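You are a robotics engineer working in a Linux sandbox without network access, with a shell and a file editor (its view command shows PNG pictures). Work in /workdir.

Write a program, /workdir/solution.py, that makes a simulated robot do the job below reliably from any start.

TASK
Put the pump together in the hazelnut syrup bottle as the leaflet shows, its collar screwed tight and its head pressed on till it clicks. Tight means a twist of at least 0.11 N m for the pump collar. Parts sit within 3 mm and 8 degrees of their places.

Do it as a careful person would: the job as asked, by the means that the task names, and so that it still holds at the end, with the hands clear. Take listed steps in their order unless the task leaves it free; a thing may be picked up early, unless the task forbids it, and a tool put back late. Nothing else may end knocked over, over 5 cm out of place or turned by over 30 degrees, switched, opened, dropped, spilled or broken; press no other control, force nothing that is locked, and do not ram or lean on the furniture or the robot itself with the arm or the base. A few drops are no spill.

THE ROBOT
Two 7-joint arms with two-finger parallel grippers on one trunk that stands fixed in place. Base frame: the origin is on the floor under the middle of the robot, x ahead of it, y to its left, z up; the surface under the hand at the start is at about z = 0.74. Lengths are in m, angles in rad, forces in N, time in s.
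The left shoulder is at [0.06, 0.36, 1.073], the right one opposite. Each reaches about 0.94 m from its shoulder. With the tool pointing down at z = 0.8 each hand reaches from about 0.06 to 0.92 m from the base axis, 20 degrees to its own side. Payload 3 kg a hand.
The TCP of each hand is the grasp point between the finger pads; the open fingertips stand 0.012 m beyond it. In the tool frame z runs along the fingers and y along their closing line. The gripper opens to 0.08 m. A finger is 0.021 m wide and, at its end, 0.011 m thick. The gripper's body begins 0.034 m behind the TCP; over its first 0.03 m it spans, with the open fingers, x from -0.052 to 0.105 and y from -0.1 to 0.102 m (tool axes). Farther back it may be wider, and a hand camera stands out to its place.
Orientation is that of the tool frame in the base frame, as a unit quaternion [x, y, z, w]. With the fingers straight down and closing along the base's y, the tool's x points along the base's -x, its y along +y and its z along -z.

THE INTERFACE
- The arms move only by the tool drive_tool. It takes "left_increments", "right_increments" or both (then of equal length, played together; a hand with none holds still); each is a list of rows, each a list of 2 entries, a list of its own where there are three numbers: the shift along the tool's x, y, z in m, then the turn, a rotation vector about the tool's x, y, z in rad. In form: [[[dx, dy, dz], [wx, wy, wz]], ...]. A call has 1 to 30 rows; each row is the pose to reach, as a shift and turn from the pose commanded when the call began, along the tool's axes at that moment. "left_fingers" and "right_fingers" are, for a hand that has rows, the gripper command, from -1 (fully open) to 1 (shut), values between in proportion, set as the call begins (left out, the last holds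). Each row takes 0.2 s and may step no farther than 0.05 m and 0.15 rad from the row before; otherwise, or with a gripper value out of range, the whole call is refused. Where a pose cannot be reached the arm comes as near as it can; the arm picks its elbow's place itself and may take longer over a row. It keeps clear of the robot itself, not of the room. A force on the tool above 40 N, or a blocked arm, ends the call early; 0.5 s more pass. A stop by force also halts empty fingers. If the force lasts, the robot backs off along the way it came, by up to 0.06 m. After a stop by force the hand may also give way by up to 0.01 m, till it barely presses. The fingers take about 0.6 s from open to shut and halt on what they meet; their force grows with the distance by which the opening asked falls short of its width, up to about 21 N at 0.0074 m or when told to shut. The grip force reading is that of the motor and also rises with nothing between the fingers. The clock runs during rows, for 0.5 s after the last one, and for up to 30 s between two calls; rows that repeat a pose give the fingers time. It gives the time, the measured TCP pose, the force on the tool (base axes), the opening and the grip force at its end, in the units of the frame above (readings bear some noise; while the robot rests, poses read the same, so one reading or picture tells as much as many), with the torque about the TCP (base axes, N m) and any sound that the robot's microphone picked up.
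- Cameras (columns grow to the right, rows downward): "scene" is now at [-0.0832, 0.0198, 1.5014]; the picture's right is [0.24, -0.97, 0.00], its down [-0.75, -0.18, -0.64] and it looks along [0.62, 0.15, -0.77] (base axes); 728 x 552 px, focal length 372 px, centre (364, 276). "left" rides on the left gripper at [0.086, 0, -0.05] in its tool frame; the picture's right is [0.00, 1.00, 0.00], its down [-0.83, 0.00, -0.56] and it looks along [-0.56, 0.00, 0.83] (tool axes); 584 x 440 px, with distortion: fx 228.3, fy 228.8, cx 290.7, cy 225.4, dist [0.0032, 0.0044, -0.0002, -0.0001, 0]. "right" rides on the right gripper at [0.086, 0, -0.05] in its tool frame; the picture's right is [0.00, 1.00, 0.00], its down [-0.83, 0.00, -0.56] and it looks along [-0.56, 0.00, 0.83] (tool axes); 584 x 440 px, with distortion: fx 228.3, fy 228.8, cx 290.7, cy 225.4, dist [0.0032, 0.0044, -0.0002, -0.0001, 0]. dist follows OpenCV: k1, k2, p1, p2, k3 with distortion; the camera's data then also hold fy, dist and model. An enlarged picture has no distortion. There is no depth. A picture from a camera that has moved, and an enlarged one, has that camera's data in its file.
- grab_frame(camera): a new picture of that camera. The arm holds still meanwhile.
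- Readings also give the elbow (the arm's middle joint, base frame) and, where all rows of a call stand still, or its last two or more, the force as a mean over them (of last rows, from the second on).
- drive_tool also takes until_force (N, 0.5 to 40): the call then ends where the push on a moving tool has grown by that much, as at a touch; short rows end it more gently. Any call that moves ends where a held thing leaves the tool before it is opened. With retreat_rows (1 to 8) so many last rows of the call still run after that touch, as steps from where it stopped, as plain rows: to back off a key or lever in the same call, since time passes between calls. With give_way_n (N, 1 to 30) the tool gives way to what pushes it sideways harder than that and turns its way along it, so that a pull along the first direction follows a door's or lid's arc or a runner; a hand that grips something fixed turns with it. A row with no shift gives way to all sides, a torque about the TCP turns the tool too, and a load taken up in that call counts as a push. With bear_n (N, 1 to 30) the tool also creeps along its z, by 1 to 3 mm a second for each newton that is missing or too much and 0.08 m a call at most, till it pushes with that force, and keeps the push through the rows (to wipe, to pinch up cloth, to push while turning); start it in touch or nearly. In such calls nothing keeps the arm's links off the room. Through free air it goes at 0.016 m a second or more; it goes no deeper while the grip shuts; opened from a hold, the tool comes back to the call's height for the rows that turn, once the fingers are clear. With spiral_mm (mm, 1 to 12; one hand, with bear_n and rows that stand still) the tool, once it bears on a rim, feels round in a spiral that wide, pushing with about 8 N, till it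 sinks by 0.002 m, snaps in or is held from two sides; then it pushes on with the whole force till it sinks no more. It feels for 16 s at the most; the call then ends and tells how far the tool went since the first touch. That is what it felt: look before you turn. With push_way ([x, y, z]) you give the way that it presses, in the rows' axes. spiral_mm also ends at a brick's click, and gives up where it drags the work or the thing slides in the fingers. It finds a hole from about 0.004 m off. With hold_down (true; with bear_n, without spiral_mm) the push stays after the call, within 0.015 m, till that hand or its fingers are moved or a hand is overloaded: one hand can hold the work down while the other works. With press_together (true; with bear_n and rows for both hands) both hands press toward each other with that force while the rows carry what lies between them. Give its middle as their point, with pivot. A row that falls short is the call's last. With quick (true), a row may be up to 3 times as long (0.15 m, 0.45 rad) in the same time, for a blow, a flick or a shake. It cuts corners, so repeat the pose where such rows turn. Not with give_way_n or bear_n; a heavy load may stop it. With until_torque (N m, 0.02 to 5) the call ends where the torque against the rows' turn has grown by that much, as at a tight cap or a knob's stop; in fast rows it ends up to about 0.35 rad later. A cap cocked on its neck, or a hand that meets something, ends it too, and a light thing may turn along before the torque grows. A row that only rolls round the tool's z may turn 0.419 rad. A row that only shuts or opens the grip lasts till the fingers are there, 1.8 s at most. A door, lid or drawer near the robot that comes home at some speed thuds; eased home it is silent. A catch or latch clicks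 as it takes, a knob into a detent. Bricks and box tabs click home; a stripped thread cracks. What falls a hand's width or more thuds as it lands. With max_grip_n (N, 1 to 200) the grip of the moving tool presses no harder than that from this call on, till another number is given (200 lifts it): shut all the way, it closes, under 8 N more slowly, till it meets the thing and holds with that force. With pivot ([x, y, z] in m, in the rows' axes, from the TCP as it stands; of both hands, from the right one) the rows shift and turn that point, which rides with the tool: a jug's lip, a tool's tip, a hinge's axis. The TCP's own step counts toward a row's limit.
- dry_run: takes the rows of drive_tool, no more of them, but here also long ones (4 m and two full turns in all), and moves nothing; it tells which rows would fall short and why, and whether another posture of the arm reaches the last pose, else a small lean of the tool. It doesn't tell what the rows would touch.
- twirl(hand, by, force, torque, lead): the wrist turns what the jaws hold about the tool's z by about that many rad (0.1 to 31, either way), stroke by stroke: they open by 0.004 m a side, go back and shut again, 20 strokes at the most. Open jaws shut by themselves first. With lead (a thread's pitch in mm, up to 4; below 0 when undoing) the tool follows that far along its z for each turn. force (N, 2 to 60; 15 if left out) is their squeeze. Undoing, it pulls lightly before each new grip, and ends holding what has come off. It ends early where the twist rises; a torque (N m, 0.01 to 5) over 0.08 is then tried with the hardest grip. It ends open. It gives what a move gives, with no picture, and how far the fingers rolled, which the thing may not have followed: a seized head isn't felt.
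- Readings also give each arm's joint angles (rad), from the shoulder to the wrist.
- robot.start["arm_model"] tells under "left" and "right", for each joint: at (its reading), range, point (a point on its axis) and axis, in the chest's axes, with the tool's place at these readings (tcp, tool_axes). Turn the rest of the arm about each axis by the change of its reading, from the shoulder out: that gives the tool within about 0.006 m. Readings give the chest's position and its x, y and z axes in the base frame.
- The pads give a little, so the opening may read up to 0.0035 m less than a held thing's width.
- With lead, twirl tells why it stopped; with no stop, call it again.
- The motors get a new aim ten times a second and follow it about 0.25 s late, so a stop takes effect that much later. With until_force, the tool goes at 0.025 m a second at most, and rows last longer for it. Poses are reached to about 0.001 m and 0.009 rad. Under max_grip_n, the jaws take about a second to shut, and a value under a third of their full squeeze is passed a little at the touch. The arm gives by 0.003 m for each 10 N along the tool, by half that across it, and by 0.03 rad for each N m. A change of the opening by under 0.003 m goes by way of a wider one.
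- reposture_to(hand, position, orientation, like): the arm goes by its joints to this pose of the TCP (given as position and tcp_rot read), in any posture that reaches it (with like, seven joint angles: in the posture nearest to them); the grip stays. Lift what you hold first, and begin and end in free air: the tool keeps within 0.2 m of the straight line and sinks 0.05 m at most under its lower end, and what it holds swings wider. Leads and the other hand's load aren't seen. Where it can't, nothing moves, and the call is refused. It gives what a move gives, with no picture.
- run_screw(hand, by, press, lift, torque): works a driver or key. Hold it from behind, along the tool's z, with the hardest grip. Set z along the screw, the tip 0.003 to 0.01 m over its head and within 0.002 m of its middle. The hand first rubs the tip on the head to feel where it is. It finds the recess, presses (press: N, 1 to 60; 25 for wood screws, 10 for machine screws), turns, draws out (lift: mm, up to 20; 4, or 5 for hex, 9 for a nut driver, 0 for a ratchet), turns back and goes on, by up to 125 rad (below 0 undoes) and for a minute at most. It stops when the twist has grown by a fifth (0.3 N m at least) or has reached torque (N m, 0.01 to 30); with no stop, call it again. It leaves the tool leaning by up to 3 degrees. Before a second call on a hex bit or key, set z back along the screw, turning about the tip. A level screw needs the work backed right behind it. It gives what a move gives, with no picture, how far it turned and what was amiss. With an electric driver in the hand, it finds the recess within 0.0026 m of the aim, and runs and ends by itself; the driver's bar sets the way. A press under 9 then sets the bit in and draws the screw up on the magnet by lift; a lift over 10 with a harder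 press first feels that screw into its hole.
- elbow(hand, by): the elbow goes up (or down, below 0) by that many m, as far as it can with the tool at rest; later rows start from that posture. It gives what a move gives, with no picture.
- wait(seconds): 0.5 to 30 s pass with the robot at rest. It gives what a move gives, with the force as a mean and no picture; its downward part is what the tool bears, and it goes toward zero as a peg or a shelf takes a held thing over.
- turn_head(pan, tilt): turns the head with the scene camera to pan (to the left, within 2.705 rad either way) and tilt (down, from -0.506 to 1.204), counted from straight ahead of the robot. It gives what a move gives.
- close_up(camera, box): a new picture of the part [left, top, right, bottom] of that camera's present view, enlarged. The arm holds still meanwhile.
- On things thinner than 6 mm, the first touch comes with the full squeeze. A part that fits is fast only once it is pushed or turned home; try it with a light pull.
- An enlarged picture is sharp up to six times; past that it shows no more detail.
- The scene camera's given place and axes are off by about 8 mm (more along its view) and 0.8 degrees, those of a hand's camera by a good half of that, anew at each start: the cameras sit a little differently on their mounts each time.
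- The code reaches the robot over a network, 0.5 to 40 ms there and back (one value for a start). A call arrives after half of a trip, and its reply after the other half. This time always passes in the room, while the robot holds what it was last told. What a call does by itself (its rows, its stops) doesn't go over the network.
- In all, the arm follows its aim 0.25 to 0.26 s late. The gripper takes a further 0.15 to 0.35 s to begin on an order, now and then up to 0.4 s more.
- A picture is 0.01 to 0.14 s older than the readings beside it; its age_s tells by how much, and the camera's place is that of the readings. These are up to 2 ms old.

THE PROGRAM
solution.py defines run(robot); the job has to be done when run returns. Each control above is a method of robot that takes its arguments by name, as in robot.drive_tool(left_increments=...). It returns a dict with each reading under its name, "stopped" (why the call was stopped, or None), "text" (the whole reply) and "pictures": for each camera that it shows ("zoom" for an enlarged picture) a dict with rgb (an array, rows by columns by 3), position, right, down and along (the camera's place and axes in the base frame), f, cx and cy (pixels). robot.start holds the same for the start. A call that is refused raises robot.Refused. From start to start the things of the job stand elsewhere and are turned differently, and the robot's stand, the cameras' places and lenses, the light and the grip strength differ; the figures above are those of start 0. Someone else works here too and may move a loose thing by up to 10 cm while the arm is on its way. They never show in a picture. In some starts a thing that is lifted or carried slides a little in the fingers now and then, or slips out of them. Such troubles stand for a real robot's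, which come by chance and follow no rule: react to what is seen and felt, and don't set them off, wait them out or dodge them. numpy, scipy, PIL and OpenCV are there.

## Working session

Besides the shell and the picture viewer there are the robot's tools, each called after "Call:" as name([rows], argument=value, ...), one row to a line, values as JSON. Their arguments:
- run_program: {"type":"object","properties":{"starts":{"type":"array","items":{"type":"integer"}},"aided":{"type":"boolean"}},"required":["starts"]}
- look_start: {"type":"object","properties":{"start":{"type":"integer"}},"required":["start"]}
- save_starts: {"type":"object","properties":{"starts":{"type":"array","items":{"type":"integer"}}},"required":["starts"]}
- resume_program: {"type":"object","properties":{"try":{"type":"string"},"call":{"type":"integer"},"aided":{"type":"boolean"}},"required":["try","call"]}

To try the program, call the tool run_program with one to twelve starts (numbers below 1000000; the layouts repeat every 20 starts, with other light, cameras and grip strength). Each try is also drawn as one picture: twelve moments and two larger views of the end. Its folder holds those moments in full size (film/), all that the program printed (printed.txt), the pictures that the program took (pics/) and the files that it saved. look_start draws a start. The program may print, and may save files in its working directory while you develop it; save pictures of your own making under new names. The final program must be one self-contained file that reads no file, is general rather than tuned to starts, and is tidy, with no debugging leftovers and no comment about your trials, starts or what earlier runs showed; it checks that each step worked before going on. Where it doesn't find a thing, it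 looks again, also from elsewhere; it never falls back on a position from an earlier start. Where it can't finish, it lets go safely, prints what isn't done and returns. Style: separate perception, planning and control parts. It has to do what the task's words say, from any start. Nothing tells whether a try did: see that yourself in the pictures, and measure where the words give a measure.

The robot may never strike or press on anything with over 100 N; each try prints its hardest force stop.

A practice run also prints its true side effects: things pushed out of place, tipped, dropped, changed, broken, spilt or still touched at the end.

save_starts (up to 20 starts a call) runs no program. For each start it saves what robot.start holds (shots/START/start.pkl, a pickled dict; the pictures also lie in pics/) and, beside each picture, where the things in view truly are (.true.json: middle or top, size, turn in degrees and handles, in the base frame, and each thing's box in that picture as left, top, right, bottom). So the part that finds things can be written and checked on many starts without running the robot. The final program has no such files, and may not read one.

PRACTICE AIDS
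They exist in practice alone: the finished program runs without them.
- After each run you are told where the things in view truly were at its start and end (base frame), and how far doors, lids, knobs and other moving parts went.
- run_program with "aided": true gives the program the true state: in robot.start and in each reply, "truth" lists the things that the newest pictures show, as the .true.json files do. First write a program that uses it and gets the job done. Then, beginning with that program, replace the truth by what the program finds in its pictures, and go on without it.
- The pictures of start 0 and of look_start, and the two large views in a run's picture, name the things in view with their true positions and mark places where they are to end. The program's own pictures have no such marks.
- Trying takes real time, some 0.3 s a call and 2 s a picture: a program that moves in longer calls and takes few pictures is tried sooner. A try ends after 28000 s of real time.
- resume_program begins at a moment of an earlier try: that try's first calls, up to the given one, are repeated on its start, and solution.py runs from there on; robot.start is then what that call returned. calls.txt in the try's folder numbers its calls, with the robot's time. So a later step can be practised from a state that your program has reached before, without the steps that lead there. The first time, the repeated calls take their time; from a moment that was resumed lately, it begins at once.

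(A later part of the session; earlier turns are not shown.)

```bash
cd /workdir && cat src/20_view.py src/25_find.py
```

```text
# ======================================================================================
# Perception: pictures, and fitting shapes to their edges
# ======================================================================================

# Straight edges of the finger on the tool's +y side, in mm from the middle of its pad; the pad's come first.
FINGER_EDGES = MM * np.array([
    [[8.89, 9.51, -5.2], [8.89, 9.46, 8]], [[7.3, 8.04, -6.73], [-7.3, 8.04, -6.73]],
    [[-8.83, 1, -6.23], [-8.83, 7.5, -6.23]], [[6.9, 1.5, 10.45], [6.9, 8, 10.45]],
    [[-8.83, 0.07, -5.2], [-8.83, 0.07, -0.7]], [[-8.94, 8.57, -7.73], [-11.56, 22.22, -30.73]],
    [[8.88, 16.44, -7.73], [9.68, 26.1, -23.73]], [[8.83, 14.35, -5.2], [8.83, 14.21, 8]],
    [[8.83, 1, -6.23], [8.83, 7.5, -6.23]]])
FINGERTIP = 0.012


def sample(image, pixels):
    """The image's values at an array of (column, row) places."""
    flat = np.asarray(pixels, np.float32).reshape(-1, 2)
    padded = np.vstack([flat, np.zeros((-len(flat) % 1024, 2), np.float32)]).reshape(-1, 1024, 2)
    values = cv2.remap(image, padded, None, cv2.INTER_LINEAR, borderMode=cv2.BORDER_REPLICATE)
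    return values.reshape(-1, *image.shape[2:])[:len(flat)].reshape(np.shape(pixels)[:-1] + image.shape[2:])


def blur(image, sigma):
    return cv2.GaussianBlur(np.asarray(image, np.float32), (0, 0), max(sigma, 0.3))


def ramp(values, low, high):
    return np.clip((values - low) / (high - low), 0, 1).astype(np.float32)


def stated_pose(picture):
    """The camera's pose as it comes with the picture."""
    axes = np.column_stack([picture[name] for name in ("right", "down", "along")])
    return Pose(np.array(picture["position"]), Rotation.from_matrix(axes).as_matrix())


class View:
    """A picture of a hand's camera, with the tool's pose, the camera's mount on it and the fingers' opening.

    An enlarged picture may name the whole one that it is a part of, to judge its colours by.
    """

    def __init__(self, picture, tool, mount, opening, whole=None):
        self.rgb, self.whole = picture["rgb"], whole
        self.size = np.array(self.rgb.shape[1::-1])
        self.focal = np.array([picture["f"], picture.get("fy", picture["f"])])
        self.centre = np.array([picture["cx"], picture["cy"]]) - 0.4
        self.distortion = picture.get("dist", (0, 0))[:2]
        self.tool, self.camera, self.opening = tool, tool @ mount, opening

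    def _stretch(self, plane):
        squared = np.minimum((plane ** 2).sum(-1, keepdims=True), 4)
        return 1 + self.distortion[0] * squared + self.distortion[1] * squared ** 2

    def project(self, points):
        local = self.camera.local(points)
        plane = local[..., :2] / np.maximum(local[..., 2:], 1e-3)
        return self.centre + self.focal * plane * self._stretch(plane)

    def normals(self, points, tangents):
        """The picture's places of edge points, and the directions across the edges there."""
        pixels = self.project(points)
        return pixels, unit(self.project(points + 1e-4 * tangents) - pixels)[..., ::-1] * [1, -1]

    def at_height(self, pixels, z):
        seen = plane = (np.asarray(pixels, float) - self.centre) / self.focal
        for _ in range(3):
            plane = seen / self._stretch(plane)
        rays = np.concatenate([plane, np.ones_like(plane[..., :1])], -1) @ self.camera.R.T
        return self.camera.p + rays * (z - self.camera.p[2]) / np.minimum(rays[..., 2:], -1e-3)

    def scale(self, point):
        """Pixels for each metre at that point."""
        return self.focal[0] / max(self.camera.local(point)[2], 0.02)

    def contains(self, pixels):
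        return ((pixels > 3) & (pixels < self.size - 4)).all(-1)

    def sees(self, points):
        """Which points lie in the picture and not behind the own fingers or palm."""
        local, eye = self.tool.local(points), self.tool.local(self.camera.p)
        seen = self.contains(self.project(points))
        rays = local - eye
        for x in np.linspace(-0.011, 0.010, 5):
            share = (x - eye[0]) / np.minimum(rays[..., 0], -1e-6)
            beside = np.abs(eye[1] + share * rays[..., 1]) - self.opening / 2
            z = eye[2] + share * rays[..., 2]
            finger = (beside > -0.5 * MM) & (beside < 0.016 - 0.7 * np.minimum(z + 0.005, 0)) & (z < FINGERTIP)
            seen &= (share > 1.02) | ~(finger | (z < -0.03))
        return seen

    @cached_property
    def smooth(self):
        return blur(self.rgb, 0.8)

    @cached_property
    def tones(self):
        return tones(self)

    def grain(self, sigma):
        """For each pixel the way that edges near it run, as cosine and sine of twice their normal's angle."""
        shrink = max(1.0, sigma / 3)
        image = blur(self.rgb, 0.6 * shrink)
        dx, dy = (cv2.Sobel(image, -1, *order) * shrink / 8 for order in ((1, 0), (0, 1)))
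        xx, yy, xy = ((a * b).mean(2) for a, b in ((dx, dx), (dy, dy), (dx, dy)))
        way = np.dstack([xx - yy, 2 * xy]) / (xx + yy + 6)[..., None]
        return blur(way, sigma) * math.sqrt(1 + (sigma / shrink / 1.5) ** 2)

    def edges(self, points, tangents, reach):
        """Looks across each expected edge for a real one; gives its place, the normal and its strength."""
        pixels, normals = self.normals(points, tangents)
        reach = max(2, round(reach))
        offsets = np.arange(-reach - 1, reach + 2)
        line = pixels[:, None] + offsets[:, None] * normals[:, None]
        along = normals[:, None, ::-1] * [1, -1]
        profile = sum(sample(self.smooth, line + shift * along) for shift in (-1.5, 0, 1.5)) / 3
        slope = np.sqrt((((profile[:, 2:] - profile[:, :-2]) / 2) ** 2).mean(-1))
        peak = (slope[:, 1:-1] >= slope[:, :-2]) & (slope[:, 1:-1] > slope[:, 2:])
        merit = peak * np.sqrt(slope[:, 1:-1]) * np.exp(-(offsets[2:-2] / reach) ** 2)
        rows, best = np.arange(len(points)), merit.argmax(1)
        before, top, after = (slope[rows, best + k] for k in range(3))
        offset = offsets[best + 2] + np.clip((before - after) / np.minimum(2 * (before - 2 * top + after), -1e-9), -1, 1)
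        strength = top * (merit.max(1) > 0) * self.contains(pixels)
        return pixels + offset[:, None] * normals, normals, strength


def finger_edges(opening, count, edges=FINGER_EDGES):
    shares = np.linspace(0, 1, count)[:, None]
    points = (edges[:, :1] + shares * (edges[:, 1:] - edges[:, :1]) + [0, opening / 2, 0]).reshape(-1, 3)
    tangents = np.repeat(unit(edges[:, 1] - edges[:, 0]), count, 0)
    return np.vstack([points, points * [1, -1, 1]]), np.vstack([tangents, tangents * [1, -1, 1]])


def rough_mount(picture, nominal, opening):
    """Shifts the camera's nominal mount till the dark finger pads lie where the picture shows them."""
    view = View(picture, Pose(np.zeros(3)), nominal, opening)
    grey = np.log(blur(view.rgb.mean(2), 1.0) + 10)
    points, tangents = finger_edges(opening, 4, FINGER_EDGES[:5])
    pixels, normals = view.normals(points, tangents)
    pads = view.project(np.outer(np.sign(points[:, 1]), [0, opening / 2 + 0.004, 0]) + 0.002 * UP)
    outward = normals * np.sign(((pixels - pads) * normals).sum(1, keepdims=True))
    shifts = lattice(span(14, 1), span(14, 1), span(21, 1.5) + 3) * MM @ nominal.R.T
    pixels = view.project(points - shifts[:, None])
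    contrast = np.clip(sample(grey, pixels + 2.5 * outward) - sample(grey, pixels - 2.5 * outward), -0.6, 0.6)
    return Pose(nominal.p + shifts[contrast.mean(1).argmax()], nominal.R)


def refine_mount(shots, mount, reaches):
    """Fits the mount to the fingers' edges in (picture, opening) pairs; also gives the share of edges met."""
    views = [View(picture, Pose(np.zeros(3)), mount, opening) for picture, opening in shots]
    openings = sorted({view.opening for view in views})

    def mounted(x):
        return mount @ Pose(x[:3] * MM, turn(x[3:6] * MM))

    def expected(x, view):
        view.camera = mounted(x)
        return finger_edges(view.opening + x[6 + openings.index(view.opening)] * MM, 12)

    def misses(x, found):
        return np.concatenate([((view.project(expected(x, view)[0]) - pixels) * normals).sum(1)[strength > 1.5]
                               for view, (pixels, normals, strength) in zip(views, found)])

    def residuals(x, found, soft):
        miss = misses(x, found) / soft
        return np.r_[np.sign(miss) * soft * np.sqrt(np.log1p(miss ** 2)), x[3:6] / 16, x[6:] * 5]

    x = np.zeros(6 + len(openings))
    for reach in reaches:
        found = [view.edges(*expected(x, view), reach) for view in views]
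        x = least_squares(residuals, x, args=(found, reach / 6)).x
    return mounted(x), float(np.mean(np.abs(misses(x, found)) < 0.6))


class Match(NamedTuple):
    """A fitted pose, the share of the visible outline that meets edges, and the share that is visible."""
    pose: Pose
    support: float
    visible: float


def moved(pose, pivot, change):
    """The pose after a shift and a turn about the pivot, both in the outer frame's axes."""
    rotation = turn(change[3:])
    return Pose(rotation @ (pose.p - pivot) + pivot + change[:3], rotation @ pose.R)


def outline(view, shape, pose, step, screens=()):
    """The shape's edges that the view can see past the screens, which are (shape, pose) pairs."""
    points, tangents = shape.contour(pose.local(view.camera.p), step)
    points, tangents = pose(points), tangents @ pose.R.T
    seen = view.sees(points)
    for other, place in screens:
        seen &= ~other.hides(place.local(points), place.local(view.camera.p))
    return points[seen], tangents[seen], seen.mean()


def scan(view, shape, starts, changes, softness, keep, tone=None, screens=()):
    """Tries each change on each starting pose; gives the best poses of different starts, with their scores."""
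    grain = view.grain(softness * view.scale(starts[0](shape.middle)))
    rotations, ranking = turn(changes[:, 3:]).transpose(0, 2, 1), []
    for start in starts:
        pivot = start(shape.middle)

        def places(points):
            return view.project((points - pivot) @ rotations + pivot + changes[:, None, :3])

        points, tangents, _ = outline(view, shape, start, 2.5 * MM, screens)
        if len(points) < 8:
            continue
        nx, ny = view.normals(points, tangents)[1].T
        score = (sample(grain, places(points)) * np.column_stack([nx * nx - ny * ny, 2 * nx * ny])).sum(2).mean(1)
        if tone is not None:
            score = score + sample(tone, places(start(shape.core))).mean(1)
        ranking.append((float(score.max()), moved(start, pivot, changes[score.argmax()])))
    return sorted(ranking, key=lambda entry: -entry[0])[:keep]


def fit(views, shape, pose, leeway, reaches=(2.0, 1.2, 0.8, 0.5, 0.4), screens=()):
    """Draws the pose onto the edges in the views. The leeway is the spread allowed for shift and turn."""
    pivot, start, change = pose(shape.middle), pose, np.zeros(6)
    for reach in reaches:
        slopes, misses, softs, met, visible = [], [], [], [], []
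        for view in views:
            points, tangents, share = outline(view, shape, pose, 1.0 * MM, screens)
            visible.append(share)
            if not len(points):
                continue
            scale = view.scale(pivot)
            pixels, normals, strength = view.edges(points, tangents, max(reach * MM * scale, 3))
            here = view.project(points)
            across = np.column_stack([((view.project(points + 1e-5 * axis) - here) * normals).sum(1) / 1e-5
                                      for axis in np.eye(3)])
            noise = math.hypot(0.4, 0.08 * MM * scale)
            miss, clear = ((pixels - here) * normals).sum(1) / noise, strength > 1.2
            slopes.append(np.hstack([across, np.cross(points - pose(shape.middle), across)])[clear] / noise)
            misses.append(miss[clear])
            softs.append(np.full(clear.sum(), max(1.0, reach * MM * scale / 4 / noise)))
            met.append(clear & (np.abs(miss) < 2))
        if sum(map(len, misses)) < 8:
            return Match(pose, 0.0, float(max(visible)))
        slope, miss, soft = np.vstack(slopes), np.concatenate(misses), np.concatenate(softs)
        step = np.zeros(6)
        for _ in range(5):
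            weight = 40 * len(views) / len(miss) / (1 + ((miss - slope @ step) / soft) ** 2)
            step = np.linalg.solve((slope.T * weight) @ slope + np.diag(1 / leeway ** 2),
                                   (slope.T * weight) @ miss - change / leeway ** 2)
        change = change + step
        pose = moved(start, pivot, change)
    return Match(pose, float(np.concatenate(met).mean()), float(max(visible)))


def leeway(sideways, upward, tilt, yaw):
    return np.array([sideways * MM, sideways * MM, upward * MM, tilt * DEG, tilt * DEG, yaw * DEG])



# ======================================================================================
# Perception: finding things on the table
# ======================================================================================

CELL = 0.005
CELLS_X, CELLS_Y = np.arange(0.15, 1.05, CELL), np.arange(-0.5, 0.5, CELL)
WORK_AREA = np.array([[0.22, -0.42], [0.88, 0.42]])


def table_colour(view):
    """The logarithm of the table's colour in this picture."""
    if view.whole is not None:
        pixels = lattice(*(np.arange(8, size - 8, 12) for size in view.size))
        there = sample(view.whole.smooth, view.whole.project(view.at_height(pixels, TABLE)))
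        return table_colour(view.whole) + np.median(np.log((sample(view.smooth, pixels) + 4) / (there + 4)), 0)
    spots = lattice(np.arange(0.38, 0.72, 0.01), np.arange(-0.28, 0.38, 0.01), TABLE)
    spots = spots[view.sees(spots)]
    samples = sample(view.smooth, view.project(spots)) if len(spots) > 30 else view.smooth[::8, ::8].reshape(-1, 3)
    samples = np.log(samples + 4)
    colour = np.median(samples, 0)
    for _ in range(4):
        weights = np.exp(-((samples - colour) ** 2).sum(1) / 0.25 ** 2) + 1e-9
        colour = weights @ samples / weights.sum()
    return colour


def tones(view):
    """How much each pixel looks like each kind of thing, judged against the table."""
    colour = (np.log(view.smooth + 4) - table_colour(view)).astype(np.float32)
    bright, warm = colour.mean(2), colour[..., 0] - colour[..., 2]
    patch = 0.003 * view.scale(view.at_height(view.size / 2, TABLE))
    dx, dy = (cv2.Sobel(bright, -1, *order) / 8 for order in ((1, 0), (0, 1)))
    xx, yy, xy = (blur(a * b, patch) for a, b in ((dx, dx), (dy, dy), (dx, dy)))
    crossing = np.sqrt(np.maximum((xx + yy) / 2 - np.hypot((xx - yy) / 2, xy), 0))
    busy = blur(ramp(np.hypot(dx, dy), 0.015, 0.05), patch)
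    return {"pale": ramp(bright, 0.15, 0.35) * ramp(-warm, -0.3, -0.2),
            "amber": ramp(warm, 0.22, 0.38) * ramp(-bright, -0.2, 0),
            "ivory": ramp(warm, 0.07, 0.14) * ramp(-warm, -0.32, -0.24) * ramp(bright, -0.3, -0.1),
            "blue": ramp(-warm, 0.25, 0.55),
            "dark": ramp(-bright, 0.25, 0.55) * ramp(-np.abs(warm), -0.25, -0.12),
            "wiry": busy * ramp(crossing, 0.006, 0.025) * ramp(-blur(bright, patch), -0.35, -0.15)}


def fine_detail(view, size):
    """Which pixels lie on lines about so many pixels wide."""
    grey = np.log(view.rgb.mean(2) + 25)
    return ramp(np.abs(blur(grey, size / 3) - blur(grey, size)), 0.04, 0.08)


def pattern(thing):
    """Points of the thing that should show its tone, and points round it that should not."""
    if thing is LEAFLET:
        inner = lattice([0.01, 0.03, 0.06], np.linspace(-0.2, 0.2, 11), 0)
        inner[:, 2] = inner[:, 0] * math.tan(60 * DEG)
        return inner, np.vstack([lattice(-0.012, np.linspace(-0.2, 0.2, 11), 0),
                                 lattice([0.0, 0.01, 0.02], [-0.22, 0.22], 0)])
    if thing is STAND:
        along = np.linspace(-0.02, 0.176, 9)
        return (lattice(along, [-0.029, 0.029], STAND_HEIGHT),
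                np.vstack([lattice(along, [-0.046, 0.046], STAND_HEIGHT),
                           lattice([-0.037, 0.193], span(0.03, 0.015), STAND_HEIGHT)]))
    if thing is BOTTLE:
        return np.vstack([0.018 * RING[::3] + z * UP for z in (0.01, 0.05, 0.095, 0.115)]), 0.05 * RING
    inner, outer = (0.004, 0.024) if thing is SPRING else (0.007, 0.032)
    return inner * RING[::2] + 0.014 * UP, outer * RING + 0.014 * UP


def sweep(layers, inner, outer, yaws, outer_weight):
    """Scores each table cell for the pattern; layers are (view, tone, mask). Gives the best score and its yaw."""
    planes = {}
    for z in np.unique(np.r_[inner[:, 2], outer[:, 2]]):
        points, plane = lattice(CELLS_X, CELLS_Y, TABLE + z), 0
        for view, tone, mask in layers:
            pixels = view.project(points)
            seen = view.sees(points) * sample(mask, pixels)
            plane = plane + np.column_stack([sample(tone, pixels) * seen, seen])
        planes[z] = np.pad(plane.reshape(len(CELLS_X), len(CELLS_Y), 2), ((50, 50), (50, 50), (0, 0))).astype(np.float32)

    def mean(points):
        total = sum(planes[z][i:i + len(CELLS_X), j:j + len(CELLS_Y)]
                    for (i, j), z in zip(np.rint(points[:, :2] / CELL).astype(int) + 50, points[:, 2]))
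        return total[..., 0] / np.maximum(total[..., 1], 0.6 * len(points))

    scores = np.array([mean(inner @ about_z(yaw).T) - outer_weight * mean(outer @ about_z(yaw).T) for yaw in yaws])
    return scores.max(0), np.asarray(yaws)[scores.argmax(0)]


def clear_of(view, known):
    """A mask of the pixels that none of the known things, given with their poses, covers."""
    mask = np.ones(view.rgb.shape[:2], np.float32)
    for thing, pose in known.items():
        points = thing.shape.skin
        if thing is STAND:
            continue
        if thing is BARREL:
            points = points[points[:, 2] > 0.08]
        pixels = np.clip(view.project(pose(points)), -5000, 5000).astype(np.int32)
        hull = cv2.convexHull(pixels)
        cv2.fillConvexPoly(mask, hull, 0)
        cv2.polylines(mask, [hull], True, 0, max(1, round(0.008 * view.scale(pose.p))))
    return mask


def seeds(thing, views, known, count):
    """The likeliest places of the thing in the views, best first, as (score, pose on the table)."""
    layers = [(view, view.tones[thing.tone], clear_of(view, known)) for view in views]
    yaws = {LEAFLET: span(30 * DEG, 2 * DEG), STAND: span(90 * DEG, 3 * DEG) - math.pi / 2}.get(thing, [0.0])
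    small = isinstance(thing, Part)
    score, yaw = sweep(layers, *pattern(thing), yaws, 1.5 if small else 1.0)
    places = lattice(CELLS_X, CELLS_Y, TABLE).reshape(*score.shape, 3)
    if thing is LEAFLET:
        score[np.abs(places[..., 1]) > 0.35] = -1
    else:
        score[((places[..., :2] < WORK_AREA[0]) | (places[..., :2] > WORK_AREA[1])).any(-1)] = -1
    found = []
    while len(found) < count and score.max() > 0.02:
        cell = np.unravel_index(score.argmax(), score.shape)
        found.append((float(score[cell]), Pose(places[cell], about_z(yaw[cell]))))
        score[np.linalg.norm(places - places[cell], axis=-1) < 0.028] = -1
    return found


def resting(thing, rotation, place, level):
    """The thing's pose at that rotation with its middle over the place and its lowest point on the level."""
    middle, lowest = rotation @ thing.shape.middle, (thing.shape.skin @ rotation[2]).min()
    return Pose(np.array([place[0] - middle[0], place[1] - middle[1], level - lowest]), rotation)


def stand_gap(stand, point):
    """How far the point lies outside the stand's plate; below zero inside."""
    low, high = STAND.shape.wire[:, :2].min(0), STAND.shape.wire[:, :2].max(0)
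    local = stand.local(point)[:2]
    return float(np.maximum(low - local, local - high).max())


def on_ray(view, thing, rotation, point, level):
    """The thing resting on the level, its middle on the line of sight to the point."""
    height = resting(thing, rotation, point, level)(thing.shape.middle)[2]
    return resting(thing, rotation, view.at_height(view.project(point), height), level)


def supported(view, thing, pose, known):
    """The poses that look like this one in the view and rest on the table or on the stand's plate."""
    for level, side in ((TABLE, 1), (TABLE + STAND_HEIGHT, -1)):
        candidate = on_ray(view, thing, pose.R, pose(thing.shape.middle), level)
        gap = stand_gap(known[STAND], candidate(thing.shape.middle)) if STAND in known else 1.0
        if side * gap > -0.003:
            yield candidate


def screens_of(known, thing):
    return [(other.shape, pose) for other, pose in known.items() if other is not thing and other is not LEAFLET]


def is_lying(pose):
    return bool(abs(pose.axis[2]) < 0.7)


def spun(thing, pose):
    """The pose, and for the spring also its other turns about its own axis, which are hard to tell apart."""
    return [pose @ Pose(np.zeros(3), about_z(k * math.tau / 6)) for k in range(6 if thing is SPRING else 1)]


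def track(view, thing, pose, screens, reach, slack=leeway(2, 0.2, 0.5, 5), rises=0):
    """Fits the thing to the view, within the reach of where it is expected to rest and at one of the rises."""
    step = max(0.4 * MM, reach / 8)
    yaws = span(9 * DEG, 3 * DEG) if thing is HEAD or is_lying(pose) else span(4 * DEG, DEG) if thing is STAND else 0
    changes = lattice(span(reach, step), span(reach, step), rises, 0, 0, yaws)
    starts = scan(view, thing.shape, spun(thing, pose), changes, 0.8 * step, 2, screens=screens)
    reaches = (max(1.2, 1.5 * step / MM), 0.8, 0.5, 0.4)
    return max((fit([view], thing.shape, start, slack, reaches, screens) for _, start in starts),
               key=lambda match: match.support, default=Match(pose, 0.0, 0.0))


def credit(view, thing, match):
    """How well the match explains the picture, by its outline and its tone."""
    core = match.pose(thing.shape.core)
    tone = sample(view.tones[thing.tone], view.project(core))[view.sees(core)]
    return match.support * math.sqrt(tone.mean() if len(tone) else 0)


def identify(views, thing, point, known):
    """The best pose of the thing at rest near the point as the first view sees it, and its credit in all views."""
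    view, screens, verdicts = views[0], screens_of(known, thing), [(0.0, None)]
    shifts = lattice(span(0.02, 2 * MM), span(0.02, 2 * MM), 0, 0, 0, 0)
    for tilt in thing.tilts:
        count = 24 if thing is HEAD or tilt % 180 else 1
        rotations = [about_z(k * math.tau / count) @ thing.rest(tilt) for k in range(count)]
        starts = [on_ray(view, thing, rotation, point, TABLE) for rotation in rotations]
        for _, rough in scan(view, thing.shape, starts, shifts, 1.3 * MM, 2, view.tones[thing.tone], screens):
            for start in supported(view, thing, rough, known):
                first = track(view, thing, start, screens, 3 * MM)
                if credit(view, thing, first) < 0.5 * max(verdict[0] for verdict in verdicts):
                    continue
                matches = [first] + [track(other, thing, first.pose, screens, 4 * MM) for other in views[1:]]
                shown = np.array([match.visible for match in matches]) ** 2
                credits = [credit(each, thing, match) for each, match in zip(views, matches)]
                best = matches[np.argmax(credits * shown)]
                verdicts.append((float(shown @ credits / max(shown.sum(), 0.5)), best.pose))
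    return max(verdicts, key=lambda verdict: verdict[0])


def find_hold(view, part, hold):
    """Fits the part in the fingers, near the hold that is expected; the view's frame must be the tool's."""
    changes = lattice(span(9 * MM, MM), 0, span(14 * MM, MM), 0, span(15 * DEG, 3 * DEG), 0)
    if abs(hold.axis[0]) > 0.7:
        changes = changes[:, [2, 1, 0, 3, 4, 5]]
    spins = span(20 * DEG, 5 * DEG) if part is HEAD else [0]
    starts = [start @ Pose(np.zeros(3), about_z(spin)) for start in spun(part, hold) for spin in spins]
    slack = np.array([1.5 * MM, 0.5 * MM, 1.5 * MM, 0.7 * DEG, 3 * DEG, 0.7 * DEG])
    slack[3:] += 8 * DEG * np.abs(hold.axis) * [1, 0, 1]
    starts = [hold] + [start for _, start in scan(view, part.shape, starts, changes, 0.7 * MM, 2)]
    matches = [fit([view], part.shape, start, slack, (1.2, 0.8, 0.5, 0.4)) for start in starts]

    def merit(match):
        spin = abs(turn_of(hold.R.T @ match.pose.R)[2]) * (part is HEAD)
        return match.support - 10 * length(match.pose.p - hold.p) - 0.7 * spin

    return max(matches, key=merit)


def shows_bore(view, barrel):
    """Whether the barrel's mouth is darker than its rim, which tells it from the clear neck of the empty bottle."""
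    rim, bore = (np.log(sample(view.smooth, view.project(barrel(radius * RING + BARREL.shape.height * UP))) + 4)
                 for radius in (9.9 * MM, 3 * MM))
    return np.median(rim) - np.median(bore) > 0.6


def label_heading(view, bottle):
    """The heading of the label's middle, from an upright edge between pale paper and glass; None if none shows."""
    angles = np.arange(360) * DEG
    outward = np.column_stack([np.cos(angles), np.sin(angles), 0 * angles])
    points = bottle.p + LABEL_RADIUS * outward[:, None] + np.linspace(*LABEL_HEIGHTS, 25)[:, None] * UP
    bright = np.log(sample(view.smooth, view.project(points))[..., 1] + 4)
    facing = (unit((view.camera.p - points[:, 0]) * [1, 1, 0]) * outward).sum(1)
    usable = (facing > 0.45) & view.sees(points).all(1)
    steps = sum(np.roll(bright, -k, 0) - np.roll(bright, k, 0) for k in (1, 3, 5)) / 3
    strength, middle = max((contrast.max(), contrast.argmax() * DEG + side * LABEL_HALF_ANGLE) for side in (1, -1)
                           for contrast in [np.percentile(side * steps, 25, axis=1) * usable])
    return wrap(middle) if strength > 0.22 else None
```

```bash
cd /workdir && cat src/30_plan.py src/55_choose.py
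```

```text
# ======================================================================================
# Planning: stances, the arms' reach, obstacles, routes and grasps
# ======================================================================================

DOWN = np.diag([-1.0, 1.0, -1.0])
TIP_CORNERS = lattice([-0.0105, 0.0105], 0, FINGERTIP)
FULL_OPENING = 0.08
HOVER = 0.04


class Stance(NamedTuple):
    """Where the TCP is and how the hand is turned.

    At zero angles the fingers point down and the camera is on the robot's side; a lean above zero lowers the camera.
    """
    p: np.ndarray
    yaw: float = 0.0
    lean: float = 0.0
    roll: float = 0.0

    @property
    def tool(self):
        return Pose(self.p, about_z(self.yaw) @ about_y(-self.lean) @ DOWN @ about_z(self.roll))

    def at(self, p):
        return self._replace(p=np.asarray(p, float))

    def raised(self, height):
        return self.at(self.p + height * UP)

    def matching(self, tool):
        """The stance with this roll, and angles near these, that gives the tool's pose."""
        rotation = tool.R @ about_z(-self.roll) @ DOWN
        yaw = self.yaw + wrap(heading(rotation[:, 1]) - math.pi / 2 - self.yaw)
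        forward = about_z(-yaw) @ rotation[:, 0]
        return Stance(tool.p, yaw, self.lean + wrap(math.atan2(forward[2], forward[0]) - self.lean), self.roll)

    def towards(self, goal, step, angle):
        """Evenly spaced stances up to the goal, no farther apart than the step and the angle."""
        start, change = np.r_[self.p, self[1:]], np.r_[goal.p, goal[1:]] - np.r_[self.p, self[1:]]
        count = max(1, math.ceil(max(length(change[:3]) / step,
                                     math.hypot(change[4], abs(change[3]) + abs(change[5])) / angle)))
        return [Stance(row[:3], *row[3:]) for row in start + change * np.arange(1, count + 1)[:, None] / count]


def box_surface(x, y, z, step):
    axes = [np.linspace(low, high, 2 + int((high - low) / step)) for low, high in (x, y, z)]
    points = lattice(*axes)
    return points[((points == points.min(0)) | (points == points.max(0))).any(1)]


def with_radius(points, radius):
    return np.column_stack([points, np.full(len(points), radius)])


FINGER = np.vstack([lattice(np.linspace(-wide, wide, 5), np.linspace(0, thick, 4), z) for z, wide, thick in MM * np.array(
    [(12, 10.5, 12), (6, 10.5, 14.3), (0, 10.5, 14.3), (-6, 10.5, 16), (-13, 11, 20), (-20, 11, 24), (-28, 11.5, 27)])])
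HAND_BODY = np.vstack([
    with_radius(box_surface((-0.044, 0.044), (-0.094, 0.094), (-0.1, -0.042), 0.011), 0.0115),
    with_radius(box_surface((0.05, 0.103), (-0.016, 0.016), (-0.085, -0.038), 0.009), 0.007),
    with_radius(lattice(0, 0, [-0.13, -0.17, -0.21, -0.25]), 0.06),
    with_radius(lattice(0, [-0.065, 0.065], -0.125), 0.04)])


# Balls by their distance from the wrist toward the other arm and toward the elbow, and their radius.
FOREARM = MM * np.array([(0, 0, 58), (30, 0, 58), (60, 0, 58), (92, 0, 58), (75, 60, 52), (60, 120, 52), (40, 180, 60),
                         (0, 250, 65)])


def hand_balls(opening):
    """The hand as balls in the tool's frame, rows of x, y, z and a radius that includes the margin to keep."""
    finger = FINGER + [0, opening / 2, 0]
    return np.vstack([with_radius(np.vstack([finger, finger * [1, -1, 1]]), 0.001), HAND_BODY])


class Block(NamedTuple):
    """An obstacle: a box with the given half sizes, grown sideways by the radius."""
    pose: Pose
    half: np.ndarray
    radius: float = 0.0

    @classmethod
    def between(cls, low, high, frame=Pose(np.zeros(3)), radius=0.0):
        return cls(frame @ Pose(np.add(low, high) / 2), np.subtract(high, low) / 2, radius)

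    def distance(self, points):
        x, y, z = (np.abs(self.pose.local(points)) - self.half).T
        flat = np.hypot(np.maximum(x, 0), np.maximum(y, 0)) + np.minimum(np.maximum(x, y), 0) - self.radius
        return np.hypot(np.maximum(flat, 0), np.maximum(z, 0)) + np.minimum(np.maximum(flat, z), 0)


def blocks_of(thing, pose):
    shape = thing.shape
    if thing is LEAFLET:
        return [Block.between((0, -0.215, 0), (0.2, 0.215, 0.31), pose @ Pose(np.zeros(3), about_y(30 * DEG)))]
    blocks = [Block.between((0, 0, low[1]), (0, 0, high[1]), pose, max(low[0], high[0]))
              for low, high in zip(shape.profile, shape.profile[1:]) if high[1] - low[1] > MM]
    if len(shape.wire):
        blocks += [Block.between(piece.min(0) - shape.wire_radius, piece.max(0) + shape.wire_radius, pose)
                   for piece in np.array_split(shape.wire, 3 if thing is HEAD else 1)]
    if thing is STAND:
        blocks.append(Block.between((0.054, 0, 0), (0.152, 0, 0.026), pose, 0.012))
    return blocks


ROBOT_BLOCKS = [Block.between((0.06, y, 0), (0.06, y, 1.15), radius=0.1) for y in (-0.36, 0.36)]
NEIGHBOURS_TALL = [Block.between((0.3, 0.52, 0), (1.2, 1.2, 0.98)), Block.between((0.7, 0.42, 0), (1.2, 1.2, 1.02)),
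                   Block.between((0.7, -1.2, 0), (1.2, -0.48, 1.02))]
NEIGHBOURS_LOW = [Block.between((0.3, 0.39, 0), (1.2, 1.2, 0.775)), Block.between((0.3, -1.2, 0), (1.2, -0.46, 0.83))]


class Room:
    """The obstacles, made from the known things and the neighbours' workplaces on either side."""

    def __init__(self, known, wary=True):
        self.blocks = [block for thing, pose in known.items() for block in blocks_of(thing, pose)]
        self.blocks += ROBOT_BLOCKS + NEIGHBOURS_TALL + (NEIGHBOURS_LOW if wary else [])
        tops = [pose(thing.shape.skin)[:, 2].max() for thing, pose in known.items() if thing is not LEAFLET]
        self.ceiling = max([TABLE + 0.16, *tops]) + 0.02

    def clearance(self, balls, enough=0.015):
        """The least gap between the balls and the obstacles, up to what counts as enough."""
        points, radii = balls[:, :3], balls[:, 3]
        if (points[:, 2] - radii).min() < TABLE:
            return -1.0
        middle = (points.min(0) + points.max(0)) / 2
        extent = (np.linalg.norm(points - middle, axis=1) + radii).max()
        near = [block for block in self.blocks if block.distance(middle[None])[0] < extent + enough]
        return min([enough] + [(block.distance(points) - radii).min() for block in near])

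    def hand_clearance(self, stance, opening):
        balls = hand_balls(opening)
        return self.clearance(np.column_stack([stance.tool(balls[:, :3]), balls[:, 3]]))

    def route(self, start, goal, load, extra=0.0):
        """Corners of a way up over all loose things, across and down; the load is points in the tool's frame."""
        balls = np.vstack([hand_balls(FULL_OPENING), with_radius(load, 0)])
        depth = max((balls[:, 3] - balls[:, :3] @ stance.tool.R[2]).max()
                    for stance in [start] + start.towards(goal, 1, 0.3))
        safe = self.ceiling + depth + extra
        return [start.raised(max(0, safe - start.p[2])), goal.raised(max(0, safe - goal.p[2])), goal]


class Arm:
    """An arm's kinematics. Like the robot, it follows the tool with the least motion of its joints."""

    def __init__(self, model, chest):
        self.readings, self.limits = np.array(model["at"]), np.array(model["range"])
        self.points, self.axes = chest(model["point"]), unit(model["axis"]) @ chest.R.T
        self.tool = chest @ Pose(np.array(model["tcp"]), np.array(model["tool_axes"]).T)
        self.skews = np.array([np.cross(np.eye(3), axis) for axis in self.axes])
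        self.inward = -np.sign(model["point"][0][1])

    def forward(self, joints):
        """The tool's pose, and a point on and the direction of each joint's axis."""
        angles = (joints - self.readings)[:, None, None]
        turns = np.eye(3) + np.sin(angles) * self.skews + (1 - np.cos(angles)) * self.skews @ self.skews
        rotation, shift, points, axes = np.eye(3), np.zeros(3), np.empty((7, 3)), np.empty((7, 3))
        for k in range(7):
            points[k], axes[k] = rotation @ self.points[k] + shift, rotation @ self.axes[k]
            rotation = rotation @ turns[k]
            shift = points[k] - rotation @ self.points[k]
        return Pose(shift, rotation) @ self.tool, points, axes

    def solve(self, joints, goal):
        """The joints that reach the goal from these, or None where they fall short or come near a limit."""
        for _ in range(6):
            tool, points, axes = self.forward(joints)
            miss = np.r_[goal.p - tool.p, 0.3 * turn_of(goal.R @ tool.R.T)]
            if length(miss) < 1.5 * MM:
                free = np.minimum(joints - self.limits[:, 0], self.limits[:, 1] - joints)
                return joints if free.min() > 0.08 and joints[3] > 0.65 else None
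            slope = np.vstack([np.cross(axes, tool.p - points).T, 0.3 * axes.T])
            joints = joints + slope.T @ np.linalg.solve(slope @ slope.T + 1e-4 * np.eye(6), miss)
        return None

    def forearm(self, joints):
        """The forearm as balls of x, y, z and a radius."""
        tool, points, axes = self.forward(joints)
        inward, back = self.inward * axes[5], -self.inward * axes[4]
        neck = (points[5] + tool.on_axis(tool.local(points[5])[2])) / 2
        return np.vstack([with_radius(points[5] + FOREARM[:, :2] @ [inward, back], FOREARM[:, 2]), [*neck, 0.055]])

    def follow(self, joints, corners, room, opening):
        """The joints at the end of a way through the corners, or None if it is out of reach or blocked."""
        way = [stance for a, b in zip(corners, corners[1:]) for stance in a.towards(b, 0.05, 0.25)]
        postures = []
        for stance in way:
            joints = self.solve(joints, stance.tool)
            if joints is None:
                return None
            postures.append(joints)
        for stance, posture in zip(way[::-1], postures[::-1]):
            if room.clearance(self.forearm(posture)) < 0:
                return None
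            if length((stance.p - corners[0].p)[:2]) > 0.01 and room.hand_clearance(stance, opening) < 0:
                return None
        return joints


class Grasp(NamedTuple):
    """A way to grip a part: the stance, the opening on the way there, the part's width there and its pose in the tool.

    The margin is how far the fingers stay short of the grip's limit; a grasp without one only serves to move the part.
    """
    stance: Stance
    opening: float
    width: float
    hold: Pose
    margin: float = 0.0

    @property
    def makeshift(self):
        return self.margin is None


def grip_on(part, pose):
    return part.from_side if is_lying(pose) else part.from_top if pose.axis[2] > 0 else part.from_foot


def tip_room(stance, part, pose):
    """How far the fingertips may still sink toward what the part rests on."""
    return stance.tool(TIP_CORNERS)[:, 2].min() - max(TABLE, pose(part.shape.skin)[:, 2].min()) - 1.5 * MM


def grasp_at(part, pose, yaw, lean, spare=0.016, margin=0.8 * MM):
    """The grasp of the resting part at these angles, its fingers opened by the spare beyond the part's width."""
    grip, stance = grip_on(part, pose), Stance(pose.p, yaw, lean)
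    outward, tips = grip.way * pose.axis, TIP_CORNERS @ stance.tool.R.T
    stance = stance.at(pose.on_axis(grip.limit) + outward * ((-tips @ outward).max() + margin))
    stance = stance.raised(max(0, -tip_room(stance, part, pose)))
    return Grasp(stance, grip.width + spare, grip.width, stance.tool.inverse() @ pose, margin)


def end_for_end(part, pose):
    return pose @ Pose(part.shape.height * UP, np.diag([1.0, -1.0, -1.0]))


def grasps(part, pose, room, thorough):
    """Yields each free grasp of the resting part with its cost; a thorough search tries more and steeper ones."""
    if grip_on(part, pose) is None:
        return
    leans = span(40 * DEG, 10 * DEG) if thorough else span(30 * DEG, 15 * DEG)
    step = (7.5 if thorough else 15) * DEG
    poses = [pose, end_for_end(part, pose)] if part is SPRING and is_lying(pose) else [pose]
    if is_lying(pose):
        yaws, leans = heading(pose.axis) + np.array([0, math.pi]), leans * 2 / 3
    elif part is HEAD and pose.axis[2] > 0:
        yaws = heading(pose.R[:, 0]) + np.add.outer([0, math.pi], span(30 * DEG, step)).ravel()
    else:
        yaws = span(math.pi, step)[1:]
    for each, yaw, lean in itertools.product(poses, yaws, leans):
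        for margin, spare in itertools.product((0.8 * MM, 5 * MM)[:1 + thorough], (0.016, 0.009)):
            grasp = grasp_at(part, each, wrap(yaw), lean, spare, margin)
            gap = room.hand_clearance(grasp.stance, grasp.opening)
            if gap > 0:
                yield 4 * abs(lean) + 150 * max(0, 0.009 - gap) + 60 * (0.016 - spare) + 100 * margin, grasp
            if gap > 0.003 or gap < -0.008:
                break


def makeshift_grasps(part, pose, room):
    """Yields each free way to grip a lying part askew or off its grip, with its cost."""
    skin, heights = pose(part.shape.skin), np.linspace(0.009, part.shape.height - 0.009, int(part.shape.height / 0.011))
    for height, yaw, lean in itertools.product(heights, span(math.pi, 15 * DEG)[1:], span(40 * DEG, 20 * DEG)):
        stance = Stance(pose.on_axis(height), yaw, lean)
        stance = stance.raised(-tip_room(stance, part, pose))
        x, y, _ = stance.tool.local(skin).T
        y = y[np.abs(x) < 0.016]
        stance, width = stance.at(stance.tool((0, (y.min() + y.max()) / 2, 0))), float(np.ptp(y))
        if width < 0.06 and room.hand_clearance(stance, width + 0.012) > 0.002:
            cost = 2 * abs(lean) + 40 * width + 60 * abs(height - part.shape.middle[2])
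            yield cost, Grasp(stance, width + 0.012, width, stance.tool.inverse() @ pose, None)


def regrasp(part, pose, grasp):
    """The same kind of grasp for the part's newly measured pose."""
    before = grasp.stance.tool @ grasp.hold
    if grasp.makeshift:
        shift = (pose(part.shape.middle) - before(part.shape.middle)) * [1, 1, 0]
        return grasp._replace(stance=grasp.stance.at(grasp.stance.p + shift))
    if before.axis @ pose.axis < 0:
        pose = end_for_end(part, pose)
    column = 2 if is_lying(pose) else 0
    turned = wrap(heading(pose.R[:, column]) - heading(before.R[:, column])) if column or part is HEAD else 0
    return grasp_at(part, pose, grasp.stance.yaw + turned, grasp.stance.lean, grasp.opening - grasp.width, grasp.margin)


def centred(hold):
    """The hold after the flat pads have pushed the part's axis into the plane between them, unless they meet its ends."""
    if abs(hold.axis[1]) > 0.8:
        return hold
    swing = turn(unit(np.cross(hold.axis, hold.axis * [1, 0, 1])) * math.asin(abs(hold.axis[1])))
    return Pose(swing @ hold.p * [1, 0, 1], swing @ hold.R)


def backed(stance, distance):
    return stance.at(stance.p - distance * stance.tool.axis)


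def takings(part, pose, yaw):
    """The grasps, best first, of a hand at about that yaw on the top of a part that is held out level."""
    level = Stance(pose.on_axis(part.from_top.limit + FINGERTIP + 0.005),
                   yaw + wrap(heading(pose.axis) - yaw), -math.acos(pose.axis[2]))
    spout = heading(level.tool.R.T @ pose.R[:, 0])
    rolls = wrap(np.add.outer([0, math.pi], span(20 * DEG, 10 * DEG)).ravel() + spout) if part is HEAD else [0.0]
    stances = [level._replace(roll=roll) for roll in sorted(rolls, key=lambda r: abs(r) + 2 * abs(math.sin(r - spout)))]
    return [Grasp(stance, part.from_top.width + 0.02, part.from_top.width, stance.tool.inverse() @ pose)
            for stance in stances]


def upright_lean(hold):
    """The lean of the hand at which the held part stands upright."""
    return math.atan2(-hold.axis[0], -hold.axis[2])


def carrying(hold, yaw, foot):
    """The stance at this yaw that holds the part upright with its foot at that place."""
    stance = Stance(np.zeros(3), yaw, upright_lean(hold))
    return stance.at(foot - stance.tool(hold.p))


def spout_yaw(hold, spout):
    """The hand's yaw at which the upright head's spout has that heading."""
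    return wrap(spout - heading(carrying(hold, 0, np.zeros(3)).tool.R @ hold.R[:, 0]))


def release_height(part, hold):
    """The height of the part's foot when it is let go: at its seat, unless the fingers would meet the rim first."""
    tips = carrying(hold, 0, np.zeros(3)).tool(TIP_CORNERS)[:, 2].min()
    return TABLE + max(part.seat + (THREAD_DEPTH if part is COLLAR else 0), part.rim + 1.2 * MM - tips)


def placings(hold, foot, near, spout=None):
    """Stances that hold the part upright on the foot, those near the given yaw first."""
    yaws = span(300 * DEG, 20 * DEG) if spout is None else spout_yaw(hold, spout) + span(math.tau, math.tau)
    return [carrying(hold, yaw, foot) for yaw in sorted(yaws, key=lambda yaw: abs(yaw - near))]


def righting(aside, seat, yaw):
    """The stances at this yaw that grip the head where it leans so far aside, and that hold it upright on the seat."""
    goal, forward = grasp_at(HEAD, Pose(seat), yaw, 0).stance, about_z(yaw)[:, 0]
    return Stance(goal.p + (aside @ forward) * forward, yaw, -(aside @ forward) / SWAY_RADIUS), goal


def free_spots(room):
    """Places on the table to set a part down on, the roomiest first."""
    spots = lattice(np.arange(0.42, 0.62, 0.04), span(0.16, 0.04), TABLE)
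    gaps = [room.clearance(with_radius(spot + np.outer([0.005, 0.05, 0.1], UP), 0), 0.11) for spot in spots]
    return spots[np.argsort(np.abs(spots[:, 1]) / 10 - np.array(gaps))][:8]



# ======================================================================================
# Planning: which hand does what
# ======================================================================================

TURNING_COST, RELAY_COST = 1.5, 5.0


def upside_down(hold):
    return hold.axis[2] > 0.7


class Planner:
    """Chooses hands, grasps and stances for the scene as it is known. It remembers the grasps that it gave out."""

    def __init__(self, scene, hands):
        self.scene, self.hands = scene, hands
        self.tried = []

    def grasp(self, part, worker, spout):
        """The hand and grasp that get the resting part to its place at the least cost, and the room planned in."""
        least, best, detours = math.inf, None, {}
        pose, searches = self.scene.poses[part], [partial(grasps, thorough=False), partial(grasps, thorough=True)]
        for effort, search in enumerate(searches + [makeshift_grasps] * is_lying(pose)):
            room = self.scene.room(wary=not effort, without=part)
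            options = self._options(part, search(part, pose, room), worker)
            for cost, hand, grasp in sorted(options, key=lambda option: option[0]):
                kind = (hand, round(upright_lean(grasp.hold), 1), part is HEAD and round(spout_yaw(grasp.hold, 0), 1))
                if cost + effort + detours.get(kind, 0) >= least or not hand.can_reach(grasp.stance, room, grasp.opening):
                    continue
                if kind not in detours:
                    detours[kind] = RELAY_COST if grasp.makeshift else self._detour(hand, part, grasp.hold, spout)
                if cost + effort + detours[kind] < least:
                    least, best = cost + effort + detours[kind], (hand, grasp, room)
            if least < (math.inf if effort else 4):
                break
        if best is None:
            raise Setback(f"no hand can grip the {part.name} where it is")
        self.tried.append((best[0], best[1].stance))
        return best

    def _options(self, part, candidates, worker):
        """Yields the candidate grasps for each hand and winding of its wrist, with what speaks against them added."""
        pose, bottle = self.scene.poses[part], self.scene.poses[BOTTLE]
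        core = bottle.local(pose(part.shape.core))
        for (cost, grasp), hand in itertools.product(candidates, self.hands):
            eye = (grasp.stance.raised(HOVER).tool @ hand.mount).p
            cost += 3 * BOTTLE.shape.hides(core, bottle.local(eye)).mean() + 0.3 * (hand is not worker)
            cost -= 1.5 * hand.sign * (pose.p[1] + bottle.p[1])
            cost += 2 * sum(other is hand and length(stance.p - grasp.stance.p) < 0.02
                            and length(stance.tool.R - grasp.stance.tool.R) < 0.5 for other, stance in self.tried)
            for yaw in grasp.stance.yaw + span(math.tau, math.tau):
                if -4.6 < yaw * hand.sign < 2.0:
                    yield cost + 0.25 * abs(yaw), hand, grasp._replace(stance=grasp.stance._replace(yaw=yaw))

    def _detour(self, hand, part, hold, spout):
        """The cost of the extra steps that it takes to get the part from this hold to its place."""
        if upside_down(hold):
            return 0.0 if self.meeting(hand, part, hold) else math.inf
        if part is HEAD and self.delivery(hand, part, hold, spout):
            return 0.0
        return TURNING_COST * (part is HEAD) if self.delivery(hand, part, hold) else RELAY_COST

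    def delivery(self, hand, part, hold, spout=None):
        """A stance within reach that holds the part over the bottle, with the spout at that heading if one is given."""
        room = self.scene.room()
        options = placings(hold, self.scene.mouth + 0.002 * UP, hand.stance.yaw * (hand.part is part), spout)
        direct = (stance for stance in options if hand.part is part and hand.way_to(stance, room, 0.04))
        roundabout = (stance for stance in options if hand.can_reach(stance, room, 0.04, hold(part.shape.skin)))
        return next(itertools.chain(direct, roundabout), None)

    def meeting(self, giver, part, hold):
        """The stance in which the giver offers the part's top, and the grasp of the other hand that faces it."""
        taker, room = self.hands[giver is self.hands[0]], self.scene.room()
        offer = Stance(np.array([0.45, 0.01 * giver.sign, 1.12]), math.pi / 2 * giver.sign,
                       wrap(upright_lean(hold) + math.pi / 2))
        if giver.can_reach(offer, room, 0.04):
            for grasp in takings(part, offer.tool @ hold, -offer.yaw):
                if taker.can_reach(backed(grasp.stance, 0.07), room, grasp.opening):
                    return offer, grasp
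        return None

    def outlook(self, hand, height):
        """A stance within reach that points down over the bottle at that height, turned as little as may be."""
        room, place = self.scene.room(), np.r_[self.scene.mouth[:2], height]
        options = [Stance(place, hand.stance.yaw + turned) for turned in sorted(span(math.pi, 30 * DEG), key=abs)]
        return next((stance for stance in options if hand.way_to(stance, room, hand.width)), Stance(place))

    def landing(self, hand):
        """A stance within reach that holds the hand's part just over a free spot of the table, as it would rest there."""
        room, lean = self.scene.room(), (upright_lean(hand.hold) + math.pi / 4) % (math.pi / 2) - math.pi / 4
        if abs(hand.hold.axis[1]) > 0.8:
            lean = hand.stance.lean
        for spot, turned in itertools.product(free_spots(room), sorted(span(math.pi, 30 * DEG), key=abs)):
            stance = Stance(np.zeros(3), hand.stance.yaw + turned, lean)
            load = stance.tool(hand.load)
            stance = stance.at(spot + 0.01 * UP - np.r_[load[:, :2].mean(0), load[:, 2].min()])
            if hand.way_to(stance, room, hand.width + 0.014):
                return stance
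        raise Setback(f"there is no place to set the {hand.part.name} down")
```

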